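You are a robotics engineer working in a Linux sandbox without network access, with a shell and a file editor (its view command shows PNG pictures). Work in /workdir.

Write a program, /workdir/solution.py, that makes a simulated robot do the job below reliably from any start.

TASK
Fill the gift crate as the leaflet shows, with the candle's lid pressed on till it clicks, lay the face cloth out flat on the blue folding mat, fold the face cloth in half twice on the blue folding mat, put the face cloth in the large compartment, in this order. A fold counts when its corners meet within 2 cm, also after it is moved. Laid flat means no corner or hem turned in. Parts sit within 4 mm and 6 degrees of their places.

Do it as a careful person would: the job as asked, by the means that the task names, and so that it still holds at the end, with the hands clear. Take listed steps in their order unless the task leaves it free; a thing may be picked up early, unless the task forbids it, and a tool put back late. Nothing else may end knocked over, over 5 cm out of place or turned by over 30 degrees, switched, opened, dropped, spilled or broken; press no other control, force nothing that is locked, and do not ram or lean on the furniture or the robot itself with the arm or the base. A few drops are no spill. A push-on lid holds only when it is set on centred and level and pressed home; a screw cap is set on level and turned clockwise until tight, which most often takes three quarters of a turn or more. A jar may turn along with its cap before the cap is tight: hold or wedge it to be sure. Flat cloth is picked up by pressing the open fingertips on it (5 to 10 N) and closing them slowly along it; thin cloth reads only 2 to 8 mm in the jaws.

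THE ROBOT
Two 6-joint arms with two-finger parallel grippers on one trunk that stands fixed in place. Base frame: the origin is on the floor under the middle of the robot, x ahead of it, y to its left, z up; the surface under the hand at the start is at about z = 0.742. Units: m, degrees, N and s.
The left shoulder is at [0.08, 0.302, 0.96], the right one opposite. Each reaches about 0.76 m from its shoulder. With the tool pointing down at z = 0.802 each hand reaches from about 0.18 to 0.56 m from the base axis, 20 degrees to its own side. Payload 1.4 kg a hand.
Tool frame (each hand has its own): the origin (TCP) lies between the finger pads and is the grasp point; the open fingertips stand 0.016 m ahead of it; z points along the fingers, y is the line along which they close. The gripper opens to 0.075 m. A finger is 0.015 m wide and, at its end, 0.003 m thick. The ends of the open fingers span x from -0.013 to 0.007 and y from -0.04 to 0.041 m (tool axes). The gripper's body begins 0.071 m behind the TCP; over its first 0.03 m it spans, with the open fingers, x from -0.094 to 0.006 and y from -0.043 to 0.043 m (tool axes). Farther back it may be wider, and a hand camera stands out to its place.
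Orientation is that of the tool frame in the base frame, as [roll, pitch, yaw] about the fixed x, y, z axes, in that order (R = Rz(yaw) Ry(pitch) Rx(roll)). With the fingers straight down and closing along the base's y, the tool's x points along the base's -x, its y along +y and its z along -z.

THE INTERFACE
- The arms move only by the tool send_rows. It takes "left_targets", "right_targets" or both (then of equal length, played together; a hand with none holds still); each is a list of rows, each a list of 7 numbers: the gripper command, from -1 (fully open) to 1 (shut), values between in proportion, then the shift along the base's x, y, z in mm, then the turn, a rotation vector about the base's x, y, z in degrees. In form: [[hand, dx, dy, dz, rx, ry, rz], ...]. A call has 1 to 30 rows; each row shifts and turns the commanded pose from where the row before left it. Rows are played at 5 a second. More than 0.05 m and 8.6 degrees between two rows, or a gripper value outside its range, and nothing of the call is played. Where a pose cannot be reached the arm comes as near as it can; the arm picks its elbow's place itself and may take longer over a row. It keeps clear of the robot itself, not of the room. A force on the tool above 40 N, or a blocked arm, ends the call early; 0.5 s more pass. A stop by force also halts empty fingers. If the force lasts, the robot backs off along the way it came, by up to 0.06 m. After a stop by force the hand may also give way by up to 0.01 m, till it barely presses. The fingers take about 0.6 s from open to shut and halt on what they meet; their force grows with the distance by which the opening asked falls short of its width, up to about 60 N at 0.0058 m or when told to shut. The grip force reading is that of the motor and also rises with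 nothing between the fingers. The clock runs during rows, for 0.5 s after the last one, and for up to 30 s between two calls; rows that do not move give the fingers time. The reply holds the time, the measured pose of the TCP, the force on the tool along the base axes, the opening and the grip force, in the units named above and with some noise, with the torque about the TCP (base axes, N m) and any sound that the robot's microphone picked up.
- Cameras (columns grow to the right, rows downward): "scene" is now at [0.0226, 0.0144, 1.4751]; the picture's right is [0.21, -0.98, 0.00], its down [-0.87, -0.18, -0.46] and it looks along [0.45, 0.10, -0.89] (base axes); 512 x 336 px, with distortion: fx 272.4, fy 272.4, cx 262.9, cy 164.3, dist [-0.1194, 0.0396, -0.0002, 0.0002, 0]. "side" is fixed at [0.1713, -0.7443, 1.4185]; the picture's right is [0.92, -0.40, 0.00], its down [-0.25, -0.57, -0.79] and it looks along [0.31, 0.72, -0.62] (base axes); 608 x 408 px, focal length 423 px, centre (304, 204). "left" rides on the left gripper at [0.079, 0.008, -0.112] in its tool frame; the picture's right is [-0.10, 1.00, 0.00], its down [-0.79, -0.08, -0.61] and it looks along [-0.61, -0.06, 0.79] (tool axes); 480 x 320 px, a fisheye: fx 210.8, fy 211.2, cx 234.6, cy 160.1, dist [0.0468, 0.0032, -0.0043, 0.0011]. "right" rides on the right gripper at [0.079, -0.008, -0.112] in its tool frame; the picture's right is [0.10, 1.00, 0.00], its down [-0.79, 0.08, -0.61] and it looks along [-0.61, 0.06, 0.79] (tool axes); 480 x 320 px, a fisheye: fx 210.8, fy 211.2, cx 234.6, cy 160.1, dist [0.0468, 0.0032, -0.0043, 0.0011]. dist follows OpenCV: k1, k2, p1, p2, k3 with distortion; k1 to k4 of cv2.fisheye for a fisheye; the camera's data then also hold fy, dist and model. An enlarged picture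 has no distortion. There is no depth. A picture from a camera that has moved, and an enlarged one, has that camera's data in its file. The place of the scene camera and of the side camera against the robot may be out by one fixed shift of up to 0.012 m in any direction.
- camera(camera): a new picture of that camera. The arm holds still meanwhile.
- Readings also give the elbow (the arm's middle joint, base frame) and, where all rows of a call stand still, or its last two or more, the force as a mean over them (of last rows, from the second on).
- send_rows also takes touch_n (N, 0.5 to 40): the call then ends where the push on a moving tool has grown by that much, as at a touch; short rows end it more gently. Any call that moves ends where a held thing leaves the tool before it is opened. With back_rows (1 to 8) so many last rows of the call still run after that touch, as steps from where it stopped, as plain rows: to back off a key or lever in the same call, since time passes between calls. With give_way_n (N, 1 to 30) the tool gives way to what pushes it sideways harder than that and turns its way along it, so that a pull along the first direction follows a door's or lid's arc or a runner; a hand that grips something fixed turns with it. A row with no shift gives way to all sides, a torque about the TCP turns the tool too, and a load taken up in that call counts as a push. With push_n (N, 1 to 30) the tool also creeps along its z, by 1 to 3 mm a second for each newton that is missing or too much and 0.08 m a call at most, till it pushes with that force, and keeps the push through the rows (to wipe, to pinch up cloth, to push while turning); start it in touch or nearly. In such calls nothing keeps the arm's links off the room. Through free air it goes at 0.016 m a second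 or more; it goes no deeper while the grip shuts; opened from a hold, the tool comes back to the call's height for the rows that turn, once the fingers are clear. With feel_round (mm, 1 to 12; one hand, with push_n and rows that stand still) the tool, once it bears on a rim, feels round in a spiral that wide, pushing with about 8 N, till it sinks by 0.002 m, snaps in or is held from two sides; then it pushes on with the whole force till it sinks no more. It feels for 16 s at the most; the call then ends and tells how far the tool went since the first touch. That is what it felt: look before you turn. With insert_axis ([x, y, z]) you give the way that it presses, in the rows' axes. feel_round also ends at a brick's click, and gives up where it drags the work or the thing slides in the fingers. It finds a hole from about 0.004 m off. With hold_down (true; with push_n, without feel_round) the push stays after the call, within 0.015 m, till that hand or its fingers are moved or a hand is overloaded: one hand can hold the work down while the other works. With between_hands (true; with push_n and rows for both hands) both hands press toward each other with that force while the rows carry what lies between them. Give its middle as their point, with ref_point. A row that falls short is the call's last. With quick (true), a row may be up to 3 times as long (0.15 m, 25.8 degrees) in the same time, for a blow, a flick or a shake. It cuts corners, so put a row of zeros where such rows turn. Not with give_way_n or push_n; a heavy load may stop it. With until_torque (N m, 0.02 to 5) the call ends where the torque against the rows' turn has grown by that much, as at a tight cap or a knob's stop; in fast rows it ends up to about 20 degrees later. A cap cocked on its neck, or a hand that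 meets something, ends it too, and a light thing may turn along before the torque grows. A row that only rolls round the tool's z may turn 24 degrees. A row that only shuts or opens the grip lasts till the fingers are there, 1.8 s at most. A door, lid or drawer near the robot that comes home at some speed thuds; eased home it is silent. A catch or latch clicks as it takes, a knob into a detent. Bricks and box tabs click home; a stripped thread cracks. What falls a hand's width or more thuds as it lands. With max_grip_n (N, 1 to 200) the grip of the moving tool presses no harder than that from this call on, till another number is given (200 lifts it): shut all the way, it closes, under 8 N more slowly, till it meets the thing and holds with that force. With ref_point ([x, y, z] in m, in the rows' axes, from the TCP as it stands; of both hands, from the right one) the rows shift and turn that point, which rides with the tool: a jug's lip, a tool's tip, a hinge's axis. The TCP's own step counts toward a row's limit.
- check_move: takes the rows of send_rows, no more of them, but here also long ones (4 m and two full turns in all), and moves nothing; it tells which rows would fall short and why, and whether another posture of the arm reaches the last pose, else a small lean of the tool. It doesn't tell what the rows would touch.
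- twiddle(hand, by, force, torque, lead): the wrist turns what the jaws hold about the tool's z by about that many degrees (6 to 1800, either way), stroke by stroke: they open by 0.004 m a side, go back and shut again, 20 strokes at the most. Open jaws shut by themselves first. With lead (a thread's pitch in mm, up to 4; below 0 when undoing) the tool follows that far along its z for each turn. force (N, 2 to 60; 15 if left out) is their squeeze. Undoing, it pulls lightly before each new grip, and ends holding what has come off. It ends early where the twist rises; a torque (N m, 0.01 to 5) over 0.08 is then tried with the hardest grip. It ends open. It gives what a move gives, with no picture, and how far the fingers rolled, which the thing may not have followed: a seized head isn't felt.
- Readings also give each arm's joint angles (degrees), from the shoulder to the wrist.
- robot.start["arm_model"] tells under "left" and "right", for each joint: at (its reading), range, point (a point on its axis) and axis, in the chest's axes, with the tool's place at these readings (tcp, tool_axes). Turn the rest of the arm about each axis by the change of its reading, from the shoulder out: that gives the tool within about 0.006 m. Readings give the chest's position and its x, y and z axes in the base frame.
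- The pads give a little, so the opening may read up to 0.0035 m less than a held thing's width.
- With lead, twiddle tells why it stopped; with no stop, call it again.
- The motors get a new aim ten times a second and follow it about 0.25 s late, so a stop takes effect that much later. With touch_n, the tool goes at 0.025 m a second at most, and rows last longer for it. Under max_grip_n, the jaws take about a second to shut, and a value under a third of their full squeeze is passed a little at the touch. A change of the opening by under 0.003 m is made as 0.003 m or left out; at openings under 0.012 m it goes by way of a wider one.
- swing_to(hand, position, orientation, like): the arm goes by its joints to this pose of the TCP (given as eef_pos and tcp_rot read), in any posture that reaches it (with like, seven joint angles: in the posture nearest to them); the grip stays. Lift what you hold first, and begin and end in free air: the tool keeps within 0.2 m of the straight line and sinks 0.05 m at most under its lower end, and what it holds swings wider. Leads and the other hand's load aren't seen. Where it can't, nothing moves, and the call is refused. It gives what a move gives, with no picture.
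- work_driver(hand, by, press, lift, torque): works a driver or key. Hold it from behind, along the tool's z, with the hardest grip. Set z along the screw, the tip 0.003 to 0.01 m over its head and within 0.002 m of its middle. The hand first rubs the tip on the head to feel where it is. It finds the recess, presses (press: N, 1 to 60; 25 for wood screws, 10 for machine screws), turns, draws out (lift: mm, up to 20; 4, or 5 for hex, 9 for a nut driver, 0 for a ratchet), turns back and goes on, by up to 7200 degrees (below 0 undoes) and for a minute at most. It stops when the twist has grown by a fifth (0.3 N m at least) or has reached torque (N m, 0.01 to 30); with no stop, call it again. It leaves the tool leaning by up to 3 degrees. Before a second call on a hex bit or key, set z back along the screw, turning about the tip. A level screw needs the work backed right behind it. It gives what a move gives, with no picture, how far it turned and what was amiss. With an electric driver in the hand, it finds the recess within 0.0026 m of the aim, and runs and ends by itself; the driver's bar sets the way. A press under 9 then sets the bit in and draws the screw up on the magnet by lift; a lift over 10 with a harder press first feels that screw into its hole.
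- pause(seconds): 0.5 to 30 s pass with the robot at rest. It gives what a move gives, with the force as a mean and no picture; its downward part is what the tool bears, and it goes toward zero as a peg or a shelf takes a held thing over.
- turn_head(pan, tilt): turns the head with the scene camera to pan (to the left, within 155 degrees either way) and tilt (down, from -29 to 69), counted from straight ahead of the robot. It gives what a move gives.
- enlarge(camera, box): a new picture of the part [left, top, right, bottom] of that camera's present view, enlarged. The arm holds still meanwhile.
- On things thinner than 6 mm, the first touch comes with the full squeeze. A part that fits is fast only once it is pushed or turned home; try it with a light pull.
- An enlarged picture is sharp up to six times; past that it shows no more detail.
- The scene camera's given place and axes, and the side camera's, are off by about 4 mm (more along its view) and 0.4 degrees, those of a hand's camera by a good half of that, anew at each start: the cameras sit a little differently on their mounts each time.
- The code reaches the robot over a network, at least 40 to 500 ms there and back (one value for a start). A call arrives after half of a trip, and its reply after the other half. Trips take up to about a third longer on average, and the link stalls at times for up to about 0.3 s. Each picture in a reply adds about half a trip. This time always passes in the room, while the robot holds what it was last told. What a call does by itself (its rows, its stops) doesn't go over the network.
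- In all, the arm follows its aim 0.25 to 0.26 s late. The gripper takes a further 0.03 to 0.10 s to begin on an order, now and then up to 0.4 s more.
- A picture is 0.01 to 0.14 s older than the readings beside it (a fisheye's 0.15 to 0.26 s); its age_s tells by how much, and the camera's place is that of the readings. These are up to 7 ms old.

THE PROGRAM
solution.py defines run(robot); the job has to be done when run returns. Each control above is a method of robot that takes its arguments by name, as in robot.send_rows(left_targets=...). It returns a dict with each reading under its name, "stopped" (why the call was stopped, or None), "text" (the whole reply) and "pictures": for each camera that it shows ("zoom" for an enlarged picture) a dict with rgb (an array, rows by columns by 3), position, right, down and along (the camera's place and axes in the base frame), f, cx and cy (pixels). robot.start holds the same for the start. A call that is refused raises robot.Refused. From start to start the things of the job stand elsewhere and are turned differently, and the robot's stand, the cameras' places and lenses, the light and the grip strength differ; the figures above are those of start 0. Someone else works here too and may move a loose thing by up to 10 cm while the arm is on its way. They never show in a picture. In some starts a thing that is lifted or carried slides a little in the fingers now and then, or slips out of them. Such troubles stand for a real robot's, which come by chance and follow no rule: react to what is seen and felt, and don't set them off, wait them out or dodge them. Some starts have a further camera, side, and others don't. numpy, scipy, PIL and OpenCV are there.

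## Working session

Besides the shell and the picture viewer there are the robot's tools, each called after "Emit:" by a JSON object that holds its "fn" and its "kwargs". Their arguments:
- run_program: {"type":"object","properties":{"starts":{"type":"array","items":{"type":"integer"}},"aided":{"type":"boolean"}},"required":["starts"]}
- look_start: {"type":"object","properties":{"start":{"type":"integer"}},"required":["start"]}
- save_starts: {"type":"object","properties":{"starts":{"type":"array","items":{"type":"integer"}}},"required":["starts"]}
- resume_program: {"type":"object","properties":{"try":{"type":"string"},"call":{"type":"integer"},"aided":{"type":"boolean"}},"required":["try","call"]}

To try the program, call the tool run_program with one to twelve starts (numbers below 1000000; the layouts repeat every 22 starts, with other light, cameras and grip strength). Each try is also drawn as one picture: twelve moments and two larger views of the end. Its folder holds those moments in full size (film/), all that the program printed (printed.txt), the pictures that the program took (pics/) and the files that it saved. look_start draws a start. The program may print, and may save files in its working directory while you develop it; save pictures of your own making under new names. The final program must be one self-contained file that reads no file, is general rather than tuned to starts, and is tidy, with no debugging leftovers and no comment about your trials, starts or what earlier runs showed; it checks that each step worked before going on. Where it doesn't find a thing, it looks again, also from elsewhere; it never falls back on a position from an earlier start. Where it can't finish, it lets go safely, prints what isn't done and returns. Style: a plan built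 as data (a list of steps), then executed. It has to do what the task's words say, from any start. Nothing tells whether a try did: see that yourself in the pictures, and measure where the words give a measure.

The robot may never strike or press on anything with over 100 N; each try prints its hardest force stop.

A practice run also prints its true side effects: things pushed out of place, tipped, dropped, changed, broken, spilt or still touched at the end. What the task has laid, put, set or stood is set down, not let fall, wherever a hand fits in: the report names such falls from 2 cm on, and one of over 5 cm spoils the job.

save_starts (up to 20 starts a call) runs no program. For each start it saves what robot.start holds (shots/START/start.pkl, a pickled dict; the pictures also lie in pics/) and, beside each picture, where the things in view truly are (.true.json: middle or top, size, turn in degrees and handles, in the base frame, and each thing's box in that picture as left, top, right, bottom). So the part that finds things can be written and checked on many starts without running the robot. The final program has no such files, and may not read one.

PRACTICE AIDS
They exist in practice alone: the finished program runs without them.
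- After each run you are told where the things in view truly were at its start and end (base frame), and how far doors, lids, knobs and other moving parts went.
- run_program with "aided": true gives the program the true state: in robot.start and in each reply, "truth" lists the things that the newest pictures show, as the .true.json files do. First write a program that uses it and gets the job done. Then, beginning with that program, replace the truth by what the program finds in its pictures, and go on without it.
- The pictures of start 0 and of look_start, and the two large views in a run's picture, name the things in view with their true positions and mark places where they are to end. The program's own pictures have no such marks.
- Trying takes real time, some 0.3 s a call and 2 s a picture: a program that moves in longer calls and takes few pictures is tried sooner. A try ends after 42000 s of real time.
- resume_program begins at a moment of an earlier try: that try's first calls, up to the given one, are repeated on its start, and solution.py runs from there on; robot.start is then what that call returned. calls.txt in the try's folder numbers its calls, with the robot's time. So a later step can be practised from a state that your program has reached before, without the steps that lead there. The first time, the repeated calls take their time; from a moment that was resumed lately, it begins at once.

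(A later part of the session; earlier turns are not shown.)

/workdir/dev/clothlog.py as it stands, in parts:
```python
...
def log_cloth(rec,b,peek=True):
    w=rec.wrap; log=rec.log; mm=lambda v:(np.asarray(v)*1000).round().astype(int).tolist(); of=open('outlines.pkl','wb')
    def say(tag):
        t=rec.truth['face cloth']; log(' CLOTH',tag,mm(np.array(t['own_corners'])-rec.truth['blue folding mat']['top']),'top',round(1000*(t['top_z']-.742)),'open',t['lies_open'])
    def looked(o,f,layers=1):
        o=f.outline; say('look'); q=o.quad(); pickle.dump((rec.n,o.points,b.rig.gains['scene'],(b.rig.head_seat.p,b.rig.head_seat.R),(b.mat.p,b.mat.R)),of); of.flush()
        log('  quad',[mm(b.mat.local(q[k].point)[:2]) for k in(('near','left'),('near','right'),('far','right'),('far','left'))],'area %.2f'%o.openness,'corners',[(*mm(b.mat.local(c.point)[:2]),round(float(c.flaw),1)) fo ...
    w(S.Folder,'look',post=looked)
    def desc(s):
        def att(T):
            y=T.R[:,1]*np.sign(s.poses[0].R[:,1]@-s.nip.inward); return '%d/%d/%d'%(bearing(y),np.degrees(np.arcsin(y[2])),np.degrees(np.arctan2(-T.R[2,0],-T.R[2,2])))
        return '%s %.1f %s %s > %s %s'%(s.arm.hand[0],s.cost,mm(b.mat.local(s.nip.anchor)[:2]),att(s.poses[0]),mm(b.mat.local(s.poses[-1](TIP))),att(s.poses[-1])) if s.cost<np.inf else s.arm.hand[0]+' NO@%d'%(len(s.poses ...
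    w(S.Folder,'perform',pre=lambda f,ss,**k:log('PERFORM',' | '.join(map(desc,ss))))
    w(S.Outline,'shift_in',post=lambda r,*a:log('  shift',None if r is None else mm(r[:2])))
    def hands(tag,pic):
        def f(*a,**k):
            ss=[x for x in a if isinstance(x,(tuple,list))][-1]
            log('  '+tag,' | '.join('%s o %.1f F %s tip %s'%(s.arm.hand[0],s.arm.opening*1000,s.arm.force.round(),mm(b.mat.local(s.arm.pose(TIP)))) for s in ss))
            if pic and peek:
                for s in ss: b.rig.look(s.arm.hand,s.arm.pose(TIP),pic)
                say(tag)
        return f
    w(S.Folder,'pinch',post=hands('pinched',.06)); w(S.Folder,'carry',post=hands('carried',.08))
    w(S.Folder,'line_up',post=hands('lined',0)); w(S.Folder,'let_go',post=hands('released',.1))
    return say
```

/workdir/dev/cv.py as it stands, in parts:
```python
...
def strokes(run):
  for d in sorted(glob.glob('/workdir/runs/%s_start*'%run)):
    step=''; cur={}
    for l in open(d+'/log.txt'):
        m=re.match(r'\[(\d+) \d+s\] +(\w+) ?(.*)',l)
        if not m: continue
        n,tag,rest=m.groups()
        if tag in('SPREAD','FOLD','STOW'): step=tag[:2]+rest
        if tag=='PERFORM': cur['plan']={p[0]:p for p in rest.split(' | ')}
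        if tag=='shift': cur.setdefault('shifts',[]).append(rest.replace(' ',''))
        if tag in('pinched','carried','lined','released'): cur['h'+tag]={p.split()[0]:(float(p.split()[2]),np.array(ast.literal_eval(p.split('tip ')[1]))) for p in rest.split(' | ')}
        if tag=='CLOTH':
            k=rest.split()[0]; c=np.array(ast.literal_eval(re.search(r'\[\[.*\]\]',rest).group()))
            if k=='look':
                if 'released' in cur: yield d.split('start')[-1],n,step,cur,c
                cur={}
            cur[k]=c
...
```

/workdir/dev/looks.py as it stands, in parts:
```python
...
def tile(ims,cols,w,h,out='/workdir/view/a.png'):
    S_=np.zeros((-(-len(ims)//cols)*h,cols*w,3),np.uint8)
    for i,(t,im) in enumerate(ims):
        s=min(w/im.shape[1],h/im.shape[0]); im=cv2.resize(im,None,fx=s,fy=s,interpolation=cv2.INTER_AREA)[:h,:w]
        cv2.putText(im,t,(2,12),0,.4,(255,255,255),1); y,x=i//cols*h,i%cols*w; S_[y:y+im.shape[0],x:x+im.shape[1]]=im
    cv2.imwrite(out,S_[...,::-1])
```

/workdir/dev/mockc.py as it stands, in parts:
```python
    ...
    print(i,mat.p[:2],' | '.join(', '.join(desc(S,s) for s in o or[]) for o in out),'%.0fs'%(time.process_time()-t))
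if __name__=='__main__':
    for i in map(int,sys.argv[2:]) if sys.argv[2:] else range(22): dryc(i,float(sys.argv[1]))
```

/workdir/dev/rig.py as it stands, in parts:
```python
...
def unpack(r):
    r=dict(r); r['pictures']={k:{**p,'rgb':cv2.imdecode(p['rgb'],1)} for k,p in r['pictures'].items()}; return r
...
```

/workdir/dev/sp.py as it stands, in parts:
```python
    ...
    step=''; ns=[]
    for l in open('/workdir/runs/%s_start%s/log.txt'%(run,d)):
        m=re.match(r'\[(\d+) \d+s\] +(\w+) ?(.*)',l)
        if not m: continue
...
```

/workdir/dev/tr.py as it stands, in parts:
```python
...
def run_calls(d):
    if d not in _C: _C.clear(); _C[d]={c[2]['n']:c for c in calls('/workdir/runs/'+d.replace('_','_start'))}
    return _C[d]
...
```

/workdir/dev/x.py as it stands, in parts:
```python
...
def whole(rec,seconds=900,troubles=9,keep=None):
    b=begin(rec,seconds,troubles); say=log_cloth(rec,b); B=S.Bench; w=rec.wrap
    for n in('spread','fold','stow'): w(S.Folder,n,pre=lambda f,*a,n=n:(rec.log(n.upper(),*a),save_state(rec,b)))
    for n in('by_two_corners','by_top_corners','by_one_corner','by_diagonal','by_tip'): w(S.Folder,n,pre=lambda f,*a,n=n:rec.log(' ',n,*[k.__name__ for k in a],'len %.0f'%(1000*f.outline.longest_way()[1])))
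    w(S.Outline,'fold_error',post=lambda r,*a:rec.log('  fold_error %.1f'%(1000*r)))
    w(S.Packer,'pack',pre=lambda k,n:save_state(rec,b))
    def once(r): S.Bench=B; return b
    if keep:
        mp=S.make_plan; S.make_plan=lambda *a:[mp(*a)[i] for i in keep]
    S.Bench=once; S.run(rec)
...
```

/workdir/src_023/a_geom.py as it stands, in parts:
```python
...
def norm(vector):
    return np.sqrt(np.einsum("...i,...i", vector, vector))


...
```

Emit:
{"fn": "run_program", "kwargs": {"starts": [286,287,291,293,294,296,298,299,301,302,303,304], "aided": true}}

```text
start 286: the program ran to its end; ended at 306 s after 199 calls; force stops 0; side effects: none; picture: runs/023_start286/film.png
truly, at the start (base frame, m): crate divider middle [0.47, -0.42, 0.771], turned -6.0 degrees; cork insert middle [0.565, -0.241, 0.753], turned -93.0 degrees; shower gel bottle middle [0.505, 0.464, 0.781], turned 76.0 degrees; lotion bottle middle [0.594, 0.139, 0.781], turned 96.0 degrees; lip balm stick middle [0.532, 0.416, 0.774], turned -127.0 degrees; bath salts jar middle [0.447, 0.369, 0.771], turned -123.0 degrees; travel candle middle [0.525, 0.34, 0.762], turned -117.0 degrees; candle lid middle [0.573, 0.076, 0.746], turned -23.0 degrees; face cloth middle [0.268, 0.43, 0.761], its own corners [[0.309, 0.496, 0.746], [0.219, 0.451, 0.743], [0.213, 0.299, 0.743], [0.375, 0.462, 0.745]], 34% lying open; blue folding mat top [0.38, 0.065, 0.742], turned -90.0 degrees; large compartment top [0.345, -0.23, 0.745], turned -90.0 degrees; gift crate middle [0.38, -0.23, 0.763], turned -90.0 degrees
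truly, at the end (base frame, m): crate divider middle [0.47, -0.42, 0.771], turned -6.0 degrees; cork insert middle [0.565, -0.241, 0.753], turned -93.0 degrees; shower gel bottle middle [0.505, 0.464, 0.781], turned 76.0 degrees; lotion bottle middle [0.594, 0.139, 0.781], turned 96.0 degrees; lip balm stick middle [0.532, 0.416, 0.774], turned -127.0 degrees; bath salts jar middle [0.447, 0.369, 0.771], turned -123.0 degrees; travel candle middle [0.525, 0.34, 0.762], turned -117.0 degrees; candle lid middle [0.573, 0.076, 0.746], turned -23.0 degrees; face cloth middle [0.355, -0.228, 0.758], its own corners [[0.301, -0.159, 0.749], [0.295, -0.153, 0.763], [0.316, -0.139, 0.757], [0.306, -0.154, 0.754]], 28% lying open; blue folding mat top [0.38, 0.065, 0.742], turned -90.0 degrees; large compartment top [0.345, -0.23, 0.745], turned -90.0 degrees; gift crate middle [0.38, -0.23, 0.763], turned -90.0 degrees; divider holder middle [0.47, -0.42, 0.748], turned -6.0 degrees; leaflet middle [0.735, -0.051, 0.873], turned -94.0 degrees

start 287: the program ran to its end; ended at 302 s after 221 calls; force stops 0; side effects: face cloth is still touched; picture: runs/023_start287/film.png
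truly, at the start (base frame, m): crate divider middle [0.518, -0.563, 0.771], turned -19.0 degrees; cork insert middle [0.735, -0.475, 0.753], turned -21.0 degrees; shower gel bottle middle [0.674, 0.194, 0.781], turned 164.0 degrees; lotion bottle middle [0.609, 0.199, 0.781], turned 159.0 degrees; lip balm stick middle [0.59, 0.278, 0.774], turned 96.0 degrees; bath salts jar middle [0.764, 0.165, 0.771], turned 20.0 degrees; travel candle middle [0.686, -0.052, 0.762], turned -70.0 degrees; candle lid middle [0.553, 0.367, 0.746], turned -74.0 degrees; face cloth middle [0.386, 0.28, 0.762], its own corners [[0.428, 0.344, 0.748], [0.336, 0.302, 0.743], [0.338, 0.146, 0.743], [0.487, 0.314, 0.745]], 33% lying open; blue folding mat top [0.48, -0.085, 0.742], turned -90.0 degrees; large compartment top [0.445, -0.38, 0.745], turned -90.0 degrees; gift crate middle [0.48, -0.38, 0.763], turned -90.0 degrees
truly, at the end (base frame, m): crate divider middle [0.518, -0.563, 0.771], turned -19.0 degrees; cork insert middle [0.735, -0.475, 0.753], turned -21.0 degrees; shower gel bottle middle [0.674, 0.194, 0.781], turned 164.0 degrees; lotion bottle middle [0.609, 0.199, 0.781], turned 159.0 degrees; lip balm stick middle [0.59, 0.278, 0.774], turned 96.0 degrees; bath salts jar middle [0.764, 0.165, 0.771], turned 20.0 degrees; travel candle middle [0.686, -0.052, 0.762], turned -70.0 degrees; candle lid middle [0.553, 0.367, 0.746], turned -74.0 degrees; face cloth middle [0.491, -0.05, 0.748], its own corners [[0.526, -0.033, 0.745], [0.633, -0.175, 0.752], [0.363, -0.172, 0.748], [0.356, 0.06, 0.753]], 84% lying open; blue folding mat top [0.48, -0.085, 0.742], turned -90.0 degrees; large compartment top [0.445, -0.38, 0.745], turned -90.0 degrees; gift crate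 middle [0.48, -0.38, 0.763], turned -90.0 degrees; divider holder middle [0.518, -0.563, 0.748], turned -19.0 degrees

start 291: the program ran to its end; ended at 301 s after 203 calls; force stops 0; side effects: none; picture: runs/023_start291/film.png
truly, at the start (base frame, m): crate divider middle [0.431, -0.557, 0.771], turned 18.0 degrees; cork insert middle [0.651, -0.485, 0.753], turned 31.0 degrees; shower gel bottle middle [0.52, 0.181, 0.781], turned -59.0 degrees; lotion bottle middle [0.526, 0.246, 0.781], turned 22.0 degrees; lip balm stick middle [0.532, 0.124, 0.774], turned 76.0 degrees; bath salts jar middle [0.586, 0.14, 0.771], turned -144.0 degrees; travel candle middle [0.46, 0.131, 0.762], turned -120.0 degrees; candle lid middle [0.451, 0.233, 0.746], turned -2.0 degrees; face cloth middle [0.263, 0.195, 0.761], its own corners [[0.291, 0.268, 0.747], [0.21, 0.211, 0.743], [0.222, 0.062, 0.745], [0.36, 0.241, 0.745]], 33% lying open; blue folding mat top [0.38, -0.085, 0.742], turned -90.0 degrees; large compartment top [0.345, -0.38, 0.745], turned -90.0 degrees; gift crate middle [0.38, -0.38, 0.763], turned -90.0 degrees
truly, at the end (base frame, m): crate divider middle [0.431, -0.557, 0.771], turned 18.0 degrees; cork insert middle [0.651, -0.485, 0.753], turned 31.0 degrees; shower gel bottle middle [0.52, 0.181, 0.781], turned -59.0 degrees; lotion bottle middle [0.526, 0.246, 0.781], turned 22.0 degrees; lip balm stick middle [0.532, 0.124, 0.774], turned 76.0 degrees; bath salts jar middle [0.586, 0.14, 0.771], turned -144.0 degrees; travel candle middle [0.46, 0.131, 0.762], turned -120.0 degrees; candle lid middle [0.451, 0.233, 0.746], turned -2.0 degrees; face cloth middle [0.371, -0.093, 0.745], its own corners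 [[0.238, -0.235, 0.749], [0.234, 0.041, 0.753], [0.507, 0.044, 0.749], [0.512, -0.225, 0.747]], 100% lying open; blue folding mat top [0.38, -0.085, 0.742], turned -90.0 degrees; large compartment top [0.345, -0.38, 0.745], turned -90.0 degrees; gift crate middle [0.38, -0.38, 0.763], turned -90.0 degrees; leaflet middle [0.732, -0.106, 0.873], turned -89.0 degrees; divider holder middle [0.431, -0.557, 0.748], turned 18.0 degrees

start 293: the program ran to its end; ended at 303 s after 183 calls; force stops 0; side effects: none; picture: runs/023_start293/film.png
truly, at the start (base frame, m): crate divider middle [0.467, -0.516, 0.771], turned 16.0 degrees; cork insert middle [0.721, -0.439, 0.753], turned -53.0 degrees; shower gel bottle middle [0.657, 0.296, 0.781], turned 41.0 degrees; lotion bottle middle [0.585, 0.409, 0.781], turned 53.0 degrees; lip balm stick middle [0.567, 0.256, 0.774], turned -76.0 degrees; bath salts jar middle [0.603, 0.209, 0.771], turned 86.0 degrees; travel candle middle [0.696, 0.026, 0.762], turned -3.0 degrees; candle lid middle [0.526, 0.198, 0.746], turned 0.0 degrees; face cloth middle [0.367, 0.273, 0.762], its own corners [[0.399, 0.346, 0.743], [0.318, 0.29, 0.743], [0.327, 0.138, 0.743], [0.47, 0.311, 0.744]], 33% lying open; blue folding mat top [0.48, -0.035, 0.742], turned -90.0 degrees; large compartment top [0.445, -0.33, 0.745], turned -90.0 degrees; gift crate middle [0.48, -0.33, 0.763], turned -90.0 degrees
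truly, at the end (base frame, m): crate divider middle [0.467, -0.516, 0.771], turned 16.0 degrees; cork insert middle [0.721, -0.439, 0.753], turned -53.0 degrees; shower gel bottle middle [0.657, 0.296, 0.781], turned 41.0 degrees; lotion bottle middle [0.585, 0.409, 0.781], turned 53.0 degrees; lip balm stick middle [0.567, 0.256, 0.774], turned -76.0 degrees; bath salts jar middle [0.603, 0.209, 0.771], turned 86.0 degrees; travel candle middle [0.696, 0.026, 0.762], turned -3.0 degrees; candle lid middle [0.526, 0.198, 0.746], turned 0.0 degrees; face cloth middle [0.491, -0.02, 0.746], its own corners [[0.352, -0.152, 0.746], [0.361, 0.124, 0.745], [0.586, 0.056, 0.745], [0.622, -0.161, 0.745]], 97% lying open; blue folding mat top [0.48, -0.035, 0.742], turned -90.0 degrees; large compartment top [0.445, -0.33, 0.745], turned -90.0 degrees; divider holder middle [0.467, -0.516, 0.748], turned 16.0 degrees; gift crate middle [0.48, -0.33, 0.763], turned -90.0 degrees

start 294: the program ran to its end; ended at 301 s after 180 calls; force stops 0; side effects: face cloth is still touched; picture: runs/023_start294/film.png
truly, at the start (base frame, m): crate divider middle [0.357, -0.397, 0.771], turned -17.0 degrees; cork insert middle [0.623, -0.045, 0.754], turned -89.0 degrees; shower gel bottle middle [0.52, 0.392, 0.781], turned -69.0 degrees; lotion bottle middle [0.432, 0.498, 0.781], turned -128.0 degrees; lip balm stick middle [0.631, 0.284, 0.774], turned -153.0 degrees; bath salts jar middle [0.499, 0.302, 0.771], turned 121.0 degrees; travel candle middle [0.334, 0.51, 0.762], turned 164.0 degrees; candle lid middle [0.569, 0.304, 0.746], turned -107.0 degrees; face cloth middle [0.335, 0.345, 0.761], its own corners [[0.353, 0.419, 0.745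], [0.28, 0.351, 0.743], [0.327, 0.204, 0.745], [0.426, 0.41, 0.744]], 34% lying open; blue folding mat top [0.43, 0.065, 0.742], turned -90.0 degrees; large compartment top [0.395, -0.23, 0.745], turned -90.0 degrees; gift crate middle [0.43, -0.23, 0.763], turned -90.0 degrees; divider holder middle [0.357, -0.397, 0.748], turned -17.0 degrees
truly, at the end (base frame, m): crate divider middle [0.357, -0.397, 0.771], turned -17.0 degrees; cork insert middle [0.623, -0.045, 0.754], turned -89.0 degrees; shower gel bottle middle [0.52, 0.392, 0.781], turned -69.0 degrees; lotion bottle middle [0.432, 0.498, 0.781], turned -128.0 degrees; lip balm stick middle [0.631, 0.284, 0.774], turned -153.0 degrees; bath salts jar middle [0.499, 0.302, 0.771], turned 121.0 degrees; travel candle middle [0.334, 0.51, 0.762], turned 164.0 degrees; candle lid middle [0.569, 0.304, 0.746], turned -107.0 degrees; face cloth middle [0.528, 0.128, 0.757], its own corners [[0.42, 0.237, 0.747], [0.47, 0.132, 0.749], [0.535, -0.059, 0.777], [0.453, 0.157, 0.745]], 32% lying open; blue folding mat top [0.43, 0.065, 0.742], turned -90.0 degrees; large compartment top [0.395, -0.23, 0.745], turned -90.0 degrees; gift crate middle [0.43, -0.23, 0.763], turned -90.0 degrees; leaflet middle [0.788, 0.081, 0.873], turned -96.0 degrees; divider holder middle [0.357, -0.397, 0.748], turned -17.0 degrees

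start 296: the program ran to its end; ended at 250 s after 195 calls; force stops 0; side effects: face cloth on the floor; picture: runs/023_start296/film.png
truly, at the start (base frame, m): crate divider middle [0.47, -0.513, 0.771], turned -11.0 degrees; cork insert middle [0.757, -0.342, 0.753], turned -124.0 degrees; shower gel bottle middle [0.688, 0.084, 0.781], turned -81.0 degrees; lotion bottle middle [0.603, 0.291, 0.781], turned 101.0 degrees; lip balm stick middle [0.694, -0.013, 0.774], turned 128.0 degrees; bath salts jar middle [0.577, 0.389, 0.771], turned 108.0 degrees; travel candle middle [0.544, 0.177, 0.762], turned -53.0 degrees; candle lid middle [0.662, 0.281, 0.746], turned 7.0 degrees; face cloth middle [0.364, 0.276, 0.763], its own corners [[0.399, 0.346, 0.743], [0.321, 0.289, 0.743], [0.329, 0.142, 0.743], [0.469, 0.309, 0.745]], 32% lying open; blue folding mat top [0.48, -0.035, 0.742], turned -90.0 degrees; large compartment top [0.445, -0.33, 0.745], turned -90.0 degrees; gift crate middle [0.48, -0.33, 0.763], turned -90.0 degrees; divider holder middle [0.47, -0.513, 0.748], turned -11.0 degrees
truly, at the end (base frame, m): crate divider middle [0.47, -0.513, 0.771], turned -11.0 degrees; cork insert middle [0.757, -0.342, 0.753], turned -124.0 degrees; shower gel bottle middle [0.688, 0.084, 0.781], turned -81.0 degrees; lotion bottle middle [0.603, 0.291, 0.781], turned 101.0 degrees; lip balm stick middle [0.694, -0.013, 0.774], turned 128.0 degrees; bath salts jar middle [0.577, 0.389, 0.771], turned 108.0 degrees; travel candle middle [0.544, 0.177, 0.762], turned -53.0 degrees; candle lid middle [0.662, 0.281, 0.746], turned 7.0 degrees; face cloth middle [0.287, -0.084, 0.021], its own corners [[0.328, -0.137, 0.004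], [0.299, -0.005, 0.003], [0.325, -0.035, 0.009], [0.319, 0.02, 0.01]], 27% lying open; blue folding mat top [0.48, -0.035, 0.742], turned -90.0 degrees; large compartment top [0.445, -0.33, 0.745], turned -90.0 degrees; divider holder middle [0.47, -0.513, 0.748], turned -11.0 degrees; gift crate middle [0.48, -0.33, 0.763], turned -90.0 degrees

start 298: the program ran to its end; ended at 301 s after 176 calls; force stops 0; side effects: face cloth is still touched; picture: runs/023_start298/film.png
truly, at the start (base frame, m): crate divider middle [0.447, -0.521, 0.771], turned -8.0 degrees; cork insert middle [0.686, -0.339, 0.753], turned 105.0 degrees; shower gel bottle middle [0.441, 0.378, 0.781], turned -121.0 degrees; lotion bottle middle [0.64, 0.155, 0.781], turned -164.0 degrees; lip balm stick middle [0.505, 0.224, 0.774], turned 20.0 degrees; bath salts jar middle [0.554, 0.254, 0.771], turned -170.0 degrees; travel candle middle [0.624, 0.378, 0.762], turned -57.0 degrees; candle lid middle [0.585, 0.179, 0.746], turned -90.0 degrees; face cloth middle [0.379, 0.256, 0.761], its own corners [[0.405, 0.329, 0.745], [0.327, 0.268, 0.743], [0.358, 0.115, 0.745], [0.478, 0.307, 0.745]], 33% lying open; blue folding mat top [0.43, -0.035, 0.742], turned -90.0 degrees; large compartment top [0.395, -0.33, 0.745], turned -90.0 degrees; gift crate middle [0.43, -0.33, 0.763], turned -90.0 degrees
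truly, at the end (base frame, m): crate divider middle [0.447, -0.521, 0.771], turned -8.0 degrees; cork insert middle [0.686, -0.339, 0.753], turned 105.0 degrees; shower gel bottle middle [0.441, 0.378, 0.781], turned -121.0 degrees; lotion bottle middle [0.64, 0.155, 0.781], turned -164.0 degrees; lip balm stick middle [0.505, 0.224, 0.774], turned 20.0 degrees; bath salts jar middle [0.554, 0.254, 0.771], turned -170.0 degrees; travel candle middle [0.624, 0.378, 0.762], turned -57.0 degrees; candle lid middle [0.585, 0.179, 0.746], turned -90.0 degrees; face cloth middle [0.395, -0.322, 0.758], its own corners [[0.332, -0.283, 0.749], [0.327, -0.248, 0.757], [0.338, -0.237, 0.75], [0.33, -0.274, 0.753]], 28% lying open; blue folding mat top [0.43, -0.035, 0.742], turned -90.0 degrees; large compartment top [0.395, -0.33, 0.745], turned -90.0 degrees; gift crate middle [0.43, -0.33, 0.763], turned -90.0 degrees; divider holder middle [0.447, -0.521, 0.748], turned -8.0 degrees; yellow ribbon spool middle [0.336, 0.895, 0.77], turned -90.0 degrees

start 299: the program ran to its end; ended at 184 s after 111 calls; force stops 0; side effects: none; picture: runs/023_start299/film.png
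truly, at the start (base frame, m): crate divider middle [0.524, -0.565, 0.771], turned -5.0 degrees; cork insert middle [0.786, -0.465, 0.753], turned -167.0 degrees; shower gel bottle middle [0.522, 0.387, 0.781], turned -131.0 degrees; lotion bottle middle [0.713, 0.278, 0.781], turned 52.0 degrees; lip balm stick middle [0.703, 0.21, 0.774], turned 68.0 degrees; bath salts jar middle [0.656, 0.131, 0.771], turned -142.0 degrees; travel candle middle [0.592, 0.277, 0.762], turned -68.0 degrees; candle lid middle [0.719, -0.077, 0.746], turned -7.0 degrees; face cloth middle [0.48, 0.156, 0.761], its own corners [[0.507, 0.229, 0.747], [0.427, 0.169, 0.743], [0.452, 0.016, 0.745], [0.577, 0.206, 0.747]], 34% lying open; blue folding mat top [0.53, -0.085, 0.742], turned -90.0 degrees; large compartment top [0.495, -0.38, 0.745], turned -90.0 degrees; gift crate middle [0.53, -0.38, 0.763], turned -90.0 degrees
truly, at the end (base frame, m): crate divider middle [0.524, -0.565, 0.771], turned -5.0 degrees; cork insert middle [0.786, -0.465, 0.753], turned -167.0 degrees; shower gel bottle middle [0.522, 0.387, 0.781], turned -131.0 degrees; lotion bottle middle [0.713, 0.278, 0.781], turned 52.0 degrees; lip balm stick middle [0.703, 0.21, 0.774], turned 68.0 degrees; bath salts jar middle [0.656, 0.131, 0.771], turned -142.0 degrees; travel candle middle [0.592, 0.277, 0.762], turned -68.0 degrees; candle lid middle [0.719, -0.077, 0.746], turned -7.0 degrees; face cloth middle [0.547, -0.086, 0.745], its own corners [[0.412, 0.054, 0.745], [0.413, -0.219, 0.749], [0.674, -0.221, 0.765], [0.68, 0.041, 0.765]], 100% lying open; blue folding mat top [0.53, -0.085, 0.742], turned -90.0 degrees; large compartment top [0.495, -0.38, 0.745], turned -90.0 degrees; divider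 holder middle [0.524, -0.565, 0.748], turned -5.0 degrees; gift crate middle [0.53, -0.38, 0.763], turned -90.0 degrees

start 301: the program ran to its end; ended at 302 s after 160 calls; force stops 0; side effects: face cloth is still touched; picture: runs/023_start301/film.png
truly, at the start (base frame, m): crate divider middle [0.37, -0.395, 0.771], turned 25.0 degrees; cork insert middle [0.616, -0.265, 0.753], turned -85.0 degrees; shower gel bottle middle [0.654, 0.181, 0.781], turned 132.0 degrees; lotion bottle middle [0.712, 0.244, 0.781], turned 22.0 degrees; lip balm stick middle [0.694, 0.373, 0.774], turned -142.0 degrees; bath salts jar middle [0.471, 0.449, 0.771], turned -6.0 degrees; travel candle middle [0.496, 0.292, 0.762], turned 90.0 degrees; candle lid middle [0.591, 0.34, 0.746], turned -40.0 degrees; face cloth middle [0.313, 0.328, 0.762], its own corners [[0.33, 0.402, 0.743], [0.26, 0.329, 0.743], [0.316, 0.188, 0.745], [0.394, 0.396, 0.746]], 33% lying open; blue folding mat top [0.43, 0.065, 0.742], turned -90.0 degrees; large compartment top [0.395, -0.23, 0.745], turned -90.0 degrees; gift crate middle [0.43, -0.23, 0.763], turned -90.0 degrees; divider holder middle [0.37, -0.395, 0.748], turned 25.0 degrees
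truly, at the end (base frame, m): crate divider middle [0.37, -0.395, 0.771], turned 25.0 degrees; cork insert middle [0.616, -0.265, 0.753], turned -85.0 degrees; shower gel bottle middle [0.654, 0.181, 0.781], turned 132.0 degrees; lotion bottle middle [0.712, 0.244, 0.781], turned 22.0 degrees; lip balm stick middle [0.694, 0.373, 0.774], turned -142.0 degrees; bath salts jar middle [0.471, 0.449, 0.771], turned -6.0 degrees; travel candle middle [0.496, 0.292, 0.762], turned 90.0 degrees; candle lid middle [0.591, 0.34, 0.746], turned -40.0 degrees; face cloth middle [0.352, 0.059, 0.754], its own corners [[0.349, 0.186, 0.747], [0.324, 0.062, 0.756], [0.307, 0.04, 0.763], [0.373, 0.176, 0.747]], 33% lying open; blue folding mat top [0.43, 0.065, 0.742], turned -90.0 degrees; large compartment top [0.395, -0.23, 0.745], turned -90.0 degrees; gift crate middle [0.43, -0.23, 0.763], turned -90.0 degrees; divider holder middle [0.37, -0.395, 0.748], turned 25.0 degrees

start 302: the program ran to its end; ended at 302 s after 182 calls; force stops 0; side effects: face cloth is still touched; picture: runs/023_start302/film.png
truly, at the start (base frame, m): crate divider middle [0.441, -0.536, 0.771], turned 16.0 degrees; cork insert middle [0.72, -0.48, 0.753], turned 91.0 degrees; shower gel bottle middle [0.628, 0.219, 0.781], turned 54.0 degrees; lotion bottle middle [0.685, 0.044, 0.781], turned 51.0 degrees; lip balm stick middle [0.568, 0.139, 0.774], turned 83.0 degrees; bath salts jar middle [0.55, 0.219, 0.771], turned 166.0 degrees; travel candle middle [0.668, 0.104, 0.762], turned -144.0 degrees; candle lid middle [0.722, 0.223, 0.746], turned 1.0 degrees; face cloth middle [0.352, 0.164, 0.761], its own corners [[0.389, 0.231, 0.747], [0.3, 0.182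, 0.743], [0.311, 0.024, 0.744], [0.451, 0.208, 0.744]], 33% lying open; blue folding mat top [0.48, -0.085, 0.742], turned -90.0 degrees; large compartment top [0.445, -0.38, 0.745], turned -90.0 degrees; gift crate middle [0.48, -0.38, 0.763], turned -90.0 degrees
truly, at the end (base frame, m): crate divider middle [0.441, -0.536, 0.771], turned 16.0 degrees; cork insert middle [0.72, -0.48, 0.753], turned 91.0 degrees; shower gel bottle middle [0.628, 0.219, 0.781], turned 54.0 degrees; lotion bottle middle [0.685, 0.044, 0.781], turned 51.0 degrees; lip balm stick middle [0.568, 0.139, 0.774], turned 83.0 degrees; bath salts jar middle [0.55, 0.219, 0.771], turned 166.0 degrees; travel candle middle [0.668, 0.104, 0.762], turned -144.0 degrees; candle lid middle [0.722, 0.223, 0.746], turned 1.0 degrees; face cloth middle [0.554, -0.083, 0.75], its own corners [[0.556, -0.035, 0.745], [0.622, -0.198, 0.745], [0.429, -0.144, 0.757], [0.501, 0.064, 0.751]], 67% lying open; blue folding mat top [0.48, -0.085, 0.742], turned -90.0 degrees; large compartment top [0.445, -0.38, 0.745], turned -90.0 degrees; gift crate middle [0.48, -0.38, 0.763], turned -90.0 degrees; leaflet middle [0.82, -0.093, 0.873], turned -89.0 degrees; divider holder middle [0.441, -0.536, 0.748], turned 16.0 degrees

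start 303: the program ran to its end; ended at 284 s after 177 calls; force stops 0; side effects: none; picture: runs/023_start303/film.png
truly, at the start (base frame, m): crate divider middle [0.352, -0.366, 0.771], turned -34.0 degrees; cork insert middle [0.623, -0.171, 0.753], turned -92.0 degrees; shower gel bottle middle [0.673, 0.47, 0.781], turned 6.0 degrees; lotion bottle middle [0.625, 0.446, 0.781], turned 174.0 degrees; lip balm stick middle [0.634, 0.047, 0.774], turned -66.0 degrees; bath salts jar middle [0.495, 0.51, 0.771], turned -9.0 degrees; travel candle middle [0.492, 0.364, 0.762], turned -140.0 degrees; candle lid middle [0.612, 0.351, 0.746], turned 76.0 degrees; face cloth middle [0.325, 0.433, 0.762], its own corners [[0.366, 0.499, 0.748], [0.275, 0.455, 0.743], [0.275, 0.3, 0.743], [0.417, 0.466, 0.746]], 33% lying open; blue folding mat top [0.43, 0.115, 0.742], turned -90.0 degrees; large compartment top [0.395, -0.18, 0.745], turned -90.0 degrees; divider holder middle [0.352, -0.366, 0.748], turned -34.0 degrees; gift crate middle [0.43, -0.18, 0.763], turned -90.0 degrees
truly, at the end (base frame, m): crate divider middle [0.352, -0.366, 0.771], turned -34.0 degrees; cork insert middle [0.623, -0.171, 0.753], turned -92.0 degrees; shower gel bottle middle [0.673, 0.47, 0.781], turned 6.0 degrees; lotion bottle middle [0.625, 0.446, 0.781], turned 174.0 degrees; lip balm stick middle [0.634, 0.047, 0.774], turned -66.0 degrees; bath salts jar middle [0.495, 0.51, 0.771], turned -9.0 degrees; travel candle middle [0.492, 0.364, 0.762], turned -140.0 degrees; candle lid middle [0.612, 0.351, 0.746], turned 76.0 degrees; face cloth middle [0.391, -0.176, 0.759], its own corners [[0.33, -0.11, 0.749], [0.331, -0.104, 0.757], [0.334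, -0.099, 0.763], [0.325, -0.117, 0.772]], 27% lying open; blue folding mat top [0.43, 0.115, 0.742], turned -90.0 degrees; large compartment top [0.395, -0.18, 0.745], turned -90.0 degrees; divider holder middle [0.352, -0.366, 0.748], turned -34.0 degrees; gift crate middle [0.43, -0.18, 0.763], turned -90.0 degrees

start 304: the program ran to its end; ended at 221 s after 164 calls; force stops 0; side effects: none; picture: runs/023_start304/film.png
truly, at the start (base frame, m): crate divider middle [0.381, -0.426, 0.771], turned 18.0 degrees; cork insert middle [0.617, -0.228, 0.753], turned -86.0 degrees; shower gel bottle middle [0.676, 0.306, 0.781], turned 138.0 degrees; lotion bottle middle [0.706, 0.385, 0.781], turned 106.0 degrees; lip balm stick middle [0.473, 0.322, 0.774], turned -75.0 degrees; bath salts jar middle [0.518, 0.416, 0.771], turned 121.0 degrees; travel candle middle [0.625, 0.124, 0.762], turned 118.0 degrees; candle lid middle [0.608, 0.432, 0.746], turned -34.0 degrees; face cloth middle [0.32, 0.368, 0.762], its own corners [[0.359, 0.428, 0.743], [0.27, 0.386, 0.743], [0.28, 0.232, 0.745], [0.42, 0.409, 0.744]], 33% lying open; blue folding mat top [0.43, 0.065, 0.742], turned -90.0 degrees; large compartment top [0.395, -0.23, 0.745], turned -90.0 degrees; gift crate middle [0.43, -0.23, 0.763], turned -90.0 degrees
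truly, at the end (base frame, m): crate divider middle [0.381, -0.426, 0.771], turned 18.0 degrees; cork insert middle [0.617, -0.228, 0.753], turned -86.0 degrees; shower gel bottle middle [0.676, 0.306, 0.781], turned 138.0 degrees; lotion bottle middle [0.706, 0.385, 0.781], turned 106.0 degrees; lip balm stick middle [0.473, 0.322, 0.774], turned -75.0 degrees; bath salts jar middle [0.518, 0.416, 0.771], turned 121.0 degrees; travel candle middle [0.625, 0.124, 0.762], turned 118.0 degrees; candle lid middle [0.608, 0.432, 0.746], turned -34.0 degrees; face cloth middle [0.387, -0.238, 0.759], its own corners [[0.321, -0.18, 0.749], [0.309, -0.184, 0.761], [0.326, -0.161, 0.757], [0.327, -0.176, 0.755]], 28% lying open; blue folding mat top [0.43, 0.065, 0.742], turned -90.0 degrees; large compartment top [0.395, -0.23, 0.745], turned -90.0 degrees; divider holder middle [0.381, -0.426, 0.748], turned 18.0 degrees; gift crate middle [0.43, -0.23, 0.763], turned -90.0 degrees
```

```bash
cd /workdir/dev; cat > cq.py <<'E'
"""cq.py RUN: one line per start: each action with its outcome"""
import sys,glob,re,numpy as np,ast
f=lambda v:'(%d,%d)'%tuple(v[:2])
for d in sorted(glob.glob('/workdir/runs/%s_start*'%sys.argv[1])):
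    step=''; out=[]; act=''; did=False
    for l in open(d+'/log.txt'):
        m=re.match(r'\[(\d+) \d+s\] +(\w+) ?(.*)',l)
        if not m:
            if 'Error' in l: out.append(l.strip())
            continue
        n,tag,rest=m.groups()
        if tag=='VAR' and rest!='{}': out.append(re.sub("[' ]",'',rest))
        if tag in('SPREAD','FOLD','STOW'): step=tag[:2]+rest; act=step
        if tag.startswith('by_'): act=tag[3:6]+rest[0].replace('l','')
        if tag=='PERFORM': did=True; act+='.'+''.join(x.strip()[0] for x in rest.split('|')) if '|' not in rest and step!='ST' and '.' not in act else ''
        if tag=='PRINT': out.append('!'+rest.split(': ')[-1][:int(sys.argv[2]) if sys.argv[2:] else 26])
        if tag=='fold_error': out.append('e'+rest)
        if tag=='CLOTH' and rest.startswith('look'):
            c=np.array(ast.literal_eval(re.search(r'\[\[.*\]\]',rest).group()))
            if step=='SP': order=[np.argmax(c[:,:2]@v) for v in((-1,1),(-1,-1),(1,-1),(1,1))]
            A,B,C,D=c[order]
            if did: out.append('| %s#%s '%(act,n)+(rest.split()[-1] if step=='SP' else 'D%s C%s'%(f(D-A),f(C-B)) if step=='FO1' else 'D%s C%s B%s =%d'%(f(D-A),f(C-A),f(B-A),np.linalg.norm(c[:,None,:2]-c[:,:2],axis=-1).max())))
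            did=False
    print(d.split('start')[-1],' '.join(out))
E
python cq.py 023
```

```text
286 | two.l#44 0.58 | two#67 0.99 | FO1#92 D(1,-3) C(-1,4) e5.1 | FO2.l#110 D(2,-4) C(2,18) B(-5,3) =22 e17.0 | ST#126 D(5,5) C(15,20) B(-6,6) =25 e11.2 !it is no longer where it w | oneR.l#136 0.28 !it is no longer where it w | oneR.l#149 0.28 !it is no longer where it w | oneR.l#162 0.28 !it is no longer where it w | oneR.l#175 0.28 !the face cloth does not co !it is no longer where it w | oneR.l#192 0.28
287 | two#47 0.99 | FO1#71 D(-3,-4) C(-1,1) e3.1 | FO2.r#92 D(-2,-4) C(-9,10) B(-13,-6) =16 e11.7 | ST#108 D(1,0) C(2,11) B(-4,-4) =16 e6.1 | oneR.r#129 0.5 | dia#151 0.56 | tip#173 0.82 !out of reach !it found no way there; not !it found no way there; not | SP#195 0.83 !out of reach | two#215 0.85
291 {stow_bite:0.027} | two#54 1.0 | FO1#81 D(-2,-4) C(-1,1) e3.9 | FO2.r#101 D(-1,-5) C(0,1) B(-9,-25) =27 e23.7 !the corners of the face cl | oneR.l#123 0.55 | oneN.l#142 0.48 | dia#164 0.52 | tip#187 0.94
293 {stow_bite:0.027} | two#48 1.0 | FO1#73 D(0,-5) C(-7,2) e5.3 | FO2.l#91 D(0,-4) C(-17,13) B(-21,-3) =24 e11.9 | ST#107 D(4,6) C(-6,25) B(-21,3) =26 e18.6 | oneR.r#126 0.25 | oneN.l#142 0.5 | dia#163 0.54
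294 {stow_bite:0.027} | two#48 0.99 | FO1#72 D(1,-5) C(0,3) e4.7 | FO2.l#90 D(1,-4) C(3,26) B(-3,16) =30 e15.4 | ST#108 D(12,11) C(43,46) B(29,41) =62 e23.8 | oneR.l#130 0.47 | oneN.l#147 0.54 | dia#169 0.38
296 | two#49 1.0 | FO1#74 D(-3,-4) C(-3,0) e5.0 | FO2.l#94 D(-3,-4) C(-7,17) B(-17,-3) =22 e21.1 !the corners of the face cl | oneR.l#114 0.39 | oneN.l#131 0.4 | oneN.l#150 0.27 !the face cloth does not co !the face cloth does not co !the face cloth does not co !lay the face cloth out fla
298 | two#49 0.99 | FO1#74 D(0,-2) C(0,2) e7.0 | top#100 0.65 | two#121 1.0 | FO1#147 D(-4,-7) C(-2,-2) e13.2 | FO2.l#167 D(-9,-2) C(-17,35) B(-26,16) =38 e12.8
299 | two#49 1.0 | FO1#76 D(-28,-9) C(-21,-8) e22.3 !the corners of the face cl | top#102 1.0 !there is no way to take th | SP#106 1.0 !there is no way to take th | SP#110 1.0 !there is no way to take th !lay the face cloth out fla
301 {stow_bite:0.027} | two#50 1.0 | FO1#76 D(-2,-7) C(3,-1) e9.5 | FO2.l#96 D(-2,-7) C(4,11) B(-8,-10) =24 e20.7 | oneR.l#118 0.4 | oneN.l#134 0.39 | oneN.l#152 0.37
302 {stow_bite:0.027} | two#49 1.0 | FO1#74 D(-8,-10) C(-9,3) e10.3 | FO2.r#95 D(-8,-10) C(-11,0) B(-9,-21) =22 e16.4 | ST#113 D(-2,2) C(0,10) B(-6,-9) =19 e12.5 | oneR.r#135 0.44 | dia#157 0.34 | tip#177 0.67
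303 {stow_bite:0.027} | two.l#42 0.55 | two#65 0.98 | FO1#91 D(8,-6) C(2,0) e15.4 | top#117 1.0 | FO1#141 D(-1,-4) C(0,5) e6.5 | FO2.l#159 D(-4,-1) C(-6,8) B(-11,-10) =18 e15.0 | ST#177 D(1,6) C(4,11) B(-5,-7) =20 e16.4 !All steps are done.
304 | two#50 1.0 | FO1#77 D(-2,-3) C(-2,2) e3.0 | top#103 1.0 | FO1#128 D(3,-5) C(1,3) e12.8 | FO2.l#147 D(2,-2) C(3,19) B(-7,2) =21 e19.4 | ST#164 D(6,4) C(5,19) B(-12,-4) =28 e23.3 !All steps are done.
```

```bash
cd /workdir/dev
cat > f2.py <<'E'
"""f2.py RUNS: second fold, stage by stage"""
import sys,glob,re,numpy as np,ast
f=lambda v:(','.join('%d'%x for x in v)).ljust(4*len(v)-1)
def folds(runs,want='FO2'):
  for run in runs:
   for d in sorted(glob.glob('/workdir/runs/%s_start*'%run)):
    step=''; r=None
    for l in open(d+'/log.txt'):
        m=re.match(r'\[(\d+) \d+s\] +(\w+) ?(.*)',l)
        if not m: continue
        n,tag,rest=m.groups()
        if tag in('SPREAD','FOLD','STOW'): step=tag[:2]+rest
        if tag=='PERFORM' and step==want: r=dict(d=d.split('/')[-1].replace('start',''),plan=rest,before=last,shift=[],n={})
        if r and tag=='shift': r['shift'].append(ast.literal_eval(rest))
        if r and tag in('pinched','carried','lined','released'): r['tip_'+tag]=np.array([ast.literal_eval(x) for x in re.findall(r'tip (\[.*?\])',rest)]); r['o_'+tag]=[float(x) for x in re.findall(r' o (\S+)',rest)]
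        if tag=='CLOTH':
            c=np.array(ast.literal_eval(re.search(r'\[\[.*\]\]',rest).group())); k=rest.split()[0]
            if step=='SP': order=[np.argmax(c[:,:2]@v) for v in((-1,1),(-1,-1),(1,-1),(1,1))]
            last=c[order]
            if r:
                r[k]=last; r['n'][k]=int(n)
                if k=='look':
                    if 'released' in r: yield r
                    r=None
if __name__=='__main__':
  for r in folds(sys.argv[1:]):
    A0=r['before'][0]; p=r['plan'].split(); A,B,C,D=r['look']; t=r['tip_lined'][0]
    print(r['d'][4:],p[0],p[4],p[-1],'o',r['o_pinched'][0],'| A pin',f((r['pinched'][0]-A0)[:2]),'car',f((r['carried'][0]-A0)[:2]),'end',f((A-A0)[:2]),'sh',r['shift'][-1],'| car B-t',f(r['carried'][1]-r['tip_carried'][0]),'| t-A',f(t-A),'B-t',f((B-t)[:2]),'C-t',f((C-t)[:2]))
E
python f2.py 022 023
```

```text
265 l -103/-13/47 -97/39/32 o 5.3 | A pin -1,-7   car -1,-4   end 0,-4    sh [-2, -7] | car B-t -26,-31,22  | t-A 58,-12,24   B-t -69,20  C-t -59,30 
269 r -86/-13/10 -87/10/2 o 4.1 | A pin -2,-6   car -2,-6   end 0,-4    sh [-3, -3] | car B-t -20,-42,-7  | t-A 56,1,21     B-t -51,23  C-t -46,33 
270 l -100/-13/25 -93/39/17 o 4.5 | A pin -1,-8   car -1,-8   end -1,-8   sh [0, -10] | car B-t -21,-34,20  | t-A 61,-7,23    B-t -67,14  C-t -49,32 
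280 r -97/-13/32 -73/29/32 o 5.0 | A pin 0,-2    car 0,-2    end -3,-4   sh [0, 2] | car B-t -17,-42,8   | t-A 63,3,24     B-t -62,24  C-t -50,36 
283 l -102/-13/40 -96/39/25 o 3.7 | A pin -2,-7   car -2,-6   end -2,-5   sh [-3, -8] | car B-t -32,-22,30  | t-A 58,-7,23    B-t -67,17  C-t -56,27 
286 l -94/-13/9 -97/39/10 o 6.3 | A pin -2,-6   car -2,-6   end -2,-6   sh [-1, -7] | car B-t -31,-27,24  | t-A 60,-17,20   B-t -65,20  C-t -58,35 
287 r -96/-13/32 -76/29/32 o 6.3 | A pin -3,-7   car -3,-7   end -4,-10  sh [-3, 1] | car B-t -39,4,13    | t-A 48,-21,25   B-t -61,15  C-t -57,31 
291 r -94/-13/10 -104/19/10 o 6.3 | A pin -1,-7   car -1,-7   end 1,-9    sh [-1, -5] | car B-t -41,-14,14  | t-A 44,-31,21   B-t -53,6   C-t -44,32 
293 l -99/-13/40 -94/39/25 o 5.2 | A pin 0,-11   car 0,-11   end 0,-11   sh [-2, -11] | car B-t -36,-23,26  | t-A 57,-21,27   B-t -78,18  C-t -74,34 
294 l -99/-13/17 -95/39/17 o 7.4 | A pin 0,-8    car 0,-8    end 0,-8    sh [0, -10] | car B-t -20,-37,10  | t-A 57,-22,23   B-t -60,38  C-t -54,48 
296 l -101/-13/40 -95/39/25 o 6.7 | A pin -1,-17  car -1,-16  end -1,-16  sh [-2, -15] | car B-t -13,-39,15  | t-A 55,-20,21   B-t -72,17  C-t -62,37 
298 l -99/-13/40 -93/39/25 o 5.8 | A pin 2,-7    car 3,-5    end 4,-7    sh [1, -8] | car B-t -34,-32,14  | t-A 47,-17,22   B-t -73,33  C-t -64,52 
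301 l -98/-13/17 -95/39/17 o 5.4 | A pin -1,-9   car -1,-9   end -1,-10  sh [-1, -9] | car B-t -35,-26,24  | t-A 57,-21,20   B-t -65,11  C-t -53,32 
302 r -104/-13/32 -81/29/32 o 7.0 | A pin 0,-7    car 0,-7    end 0,-7    sh [2, 1] | car B-t -18,-40,14  | t-A 49,-27,20   B-t -58,6   C-t -60,27 
303 l -96/-13/17 -90/39/17 o 6.8 | A pin 0,-4    car 0,-4    end 1,-4    sh [-2, -5] | car B-t -28,-27,27  | t-A 52,-16,23   B-t -63,6   C-t -58,24 
304 l -99/-13/17 -92/39/17 o 4.3 | A pin -1,-9   car -1,-9   end -1,-9   sh [-1, -10] | car B-t -49,1,15    | t-A 59,-18,22   B-t -66,20  C-t -56,37 
```

```bash
cd /workdir/dev; cat > f2p.py <<'E'
"""f2p.py RUN STEP starts...: hand pictures at each stage of a stroke, and the look after"""
from looks import *
from f2 import folds
ims=[]; R={r['d'][4:]:r for r in folds([sys.argv[1]],sys.argv[2])}
for s in sys.argv[3:]:
    r=R[s]; C=run_calls(r['d']); ns=[r['n']['pinched'],r['n']['carried']]+[r['n']['carried']+2]*(sys.argv[2]=='FO2')+[r['n']['released'],r['n']['look']]
    for n in ns: ims.append((s+':%d'%n,np.ascontiguousarray(list(unpack(C[n][2])['pictures'].values())[0]['rgb'])))
tile(ims,len(ns),320,250)
E
python f2p.py 023 FO2 294 298 301 303 293
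```

```text
(no output)
```

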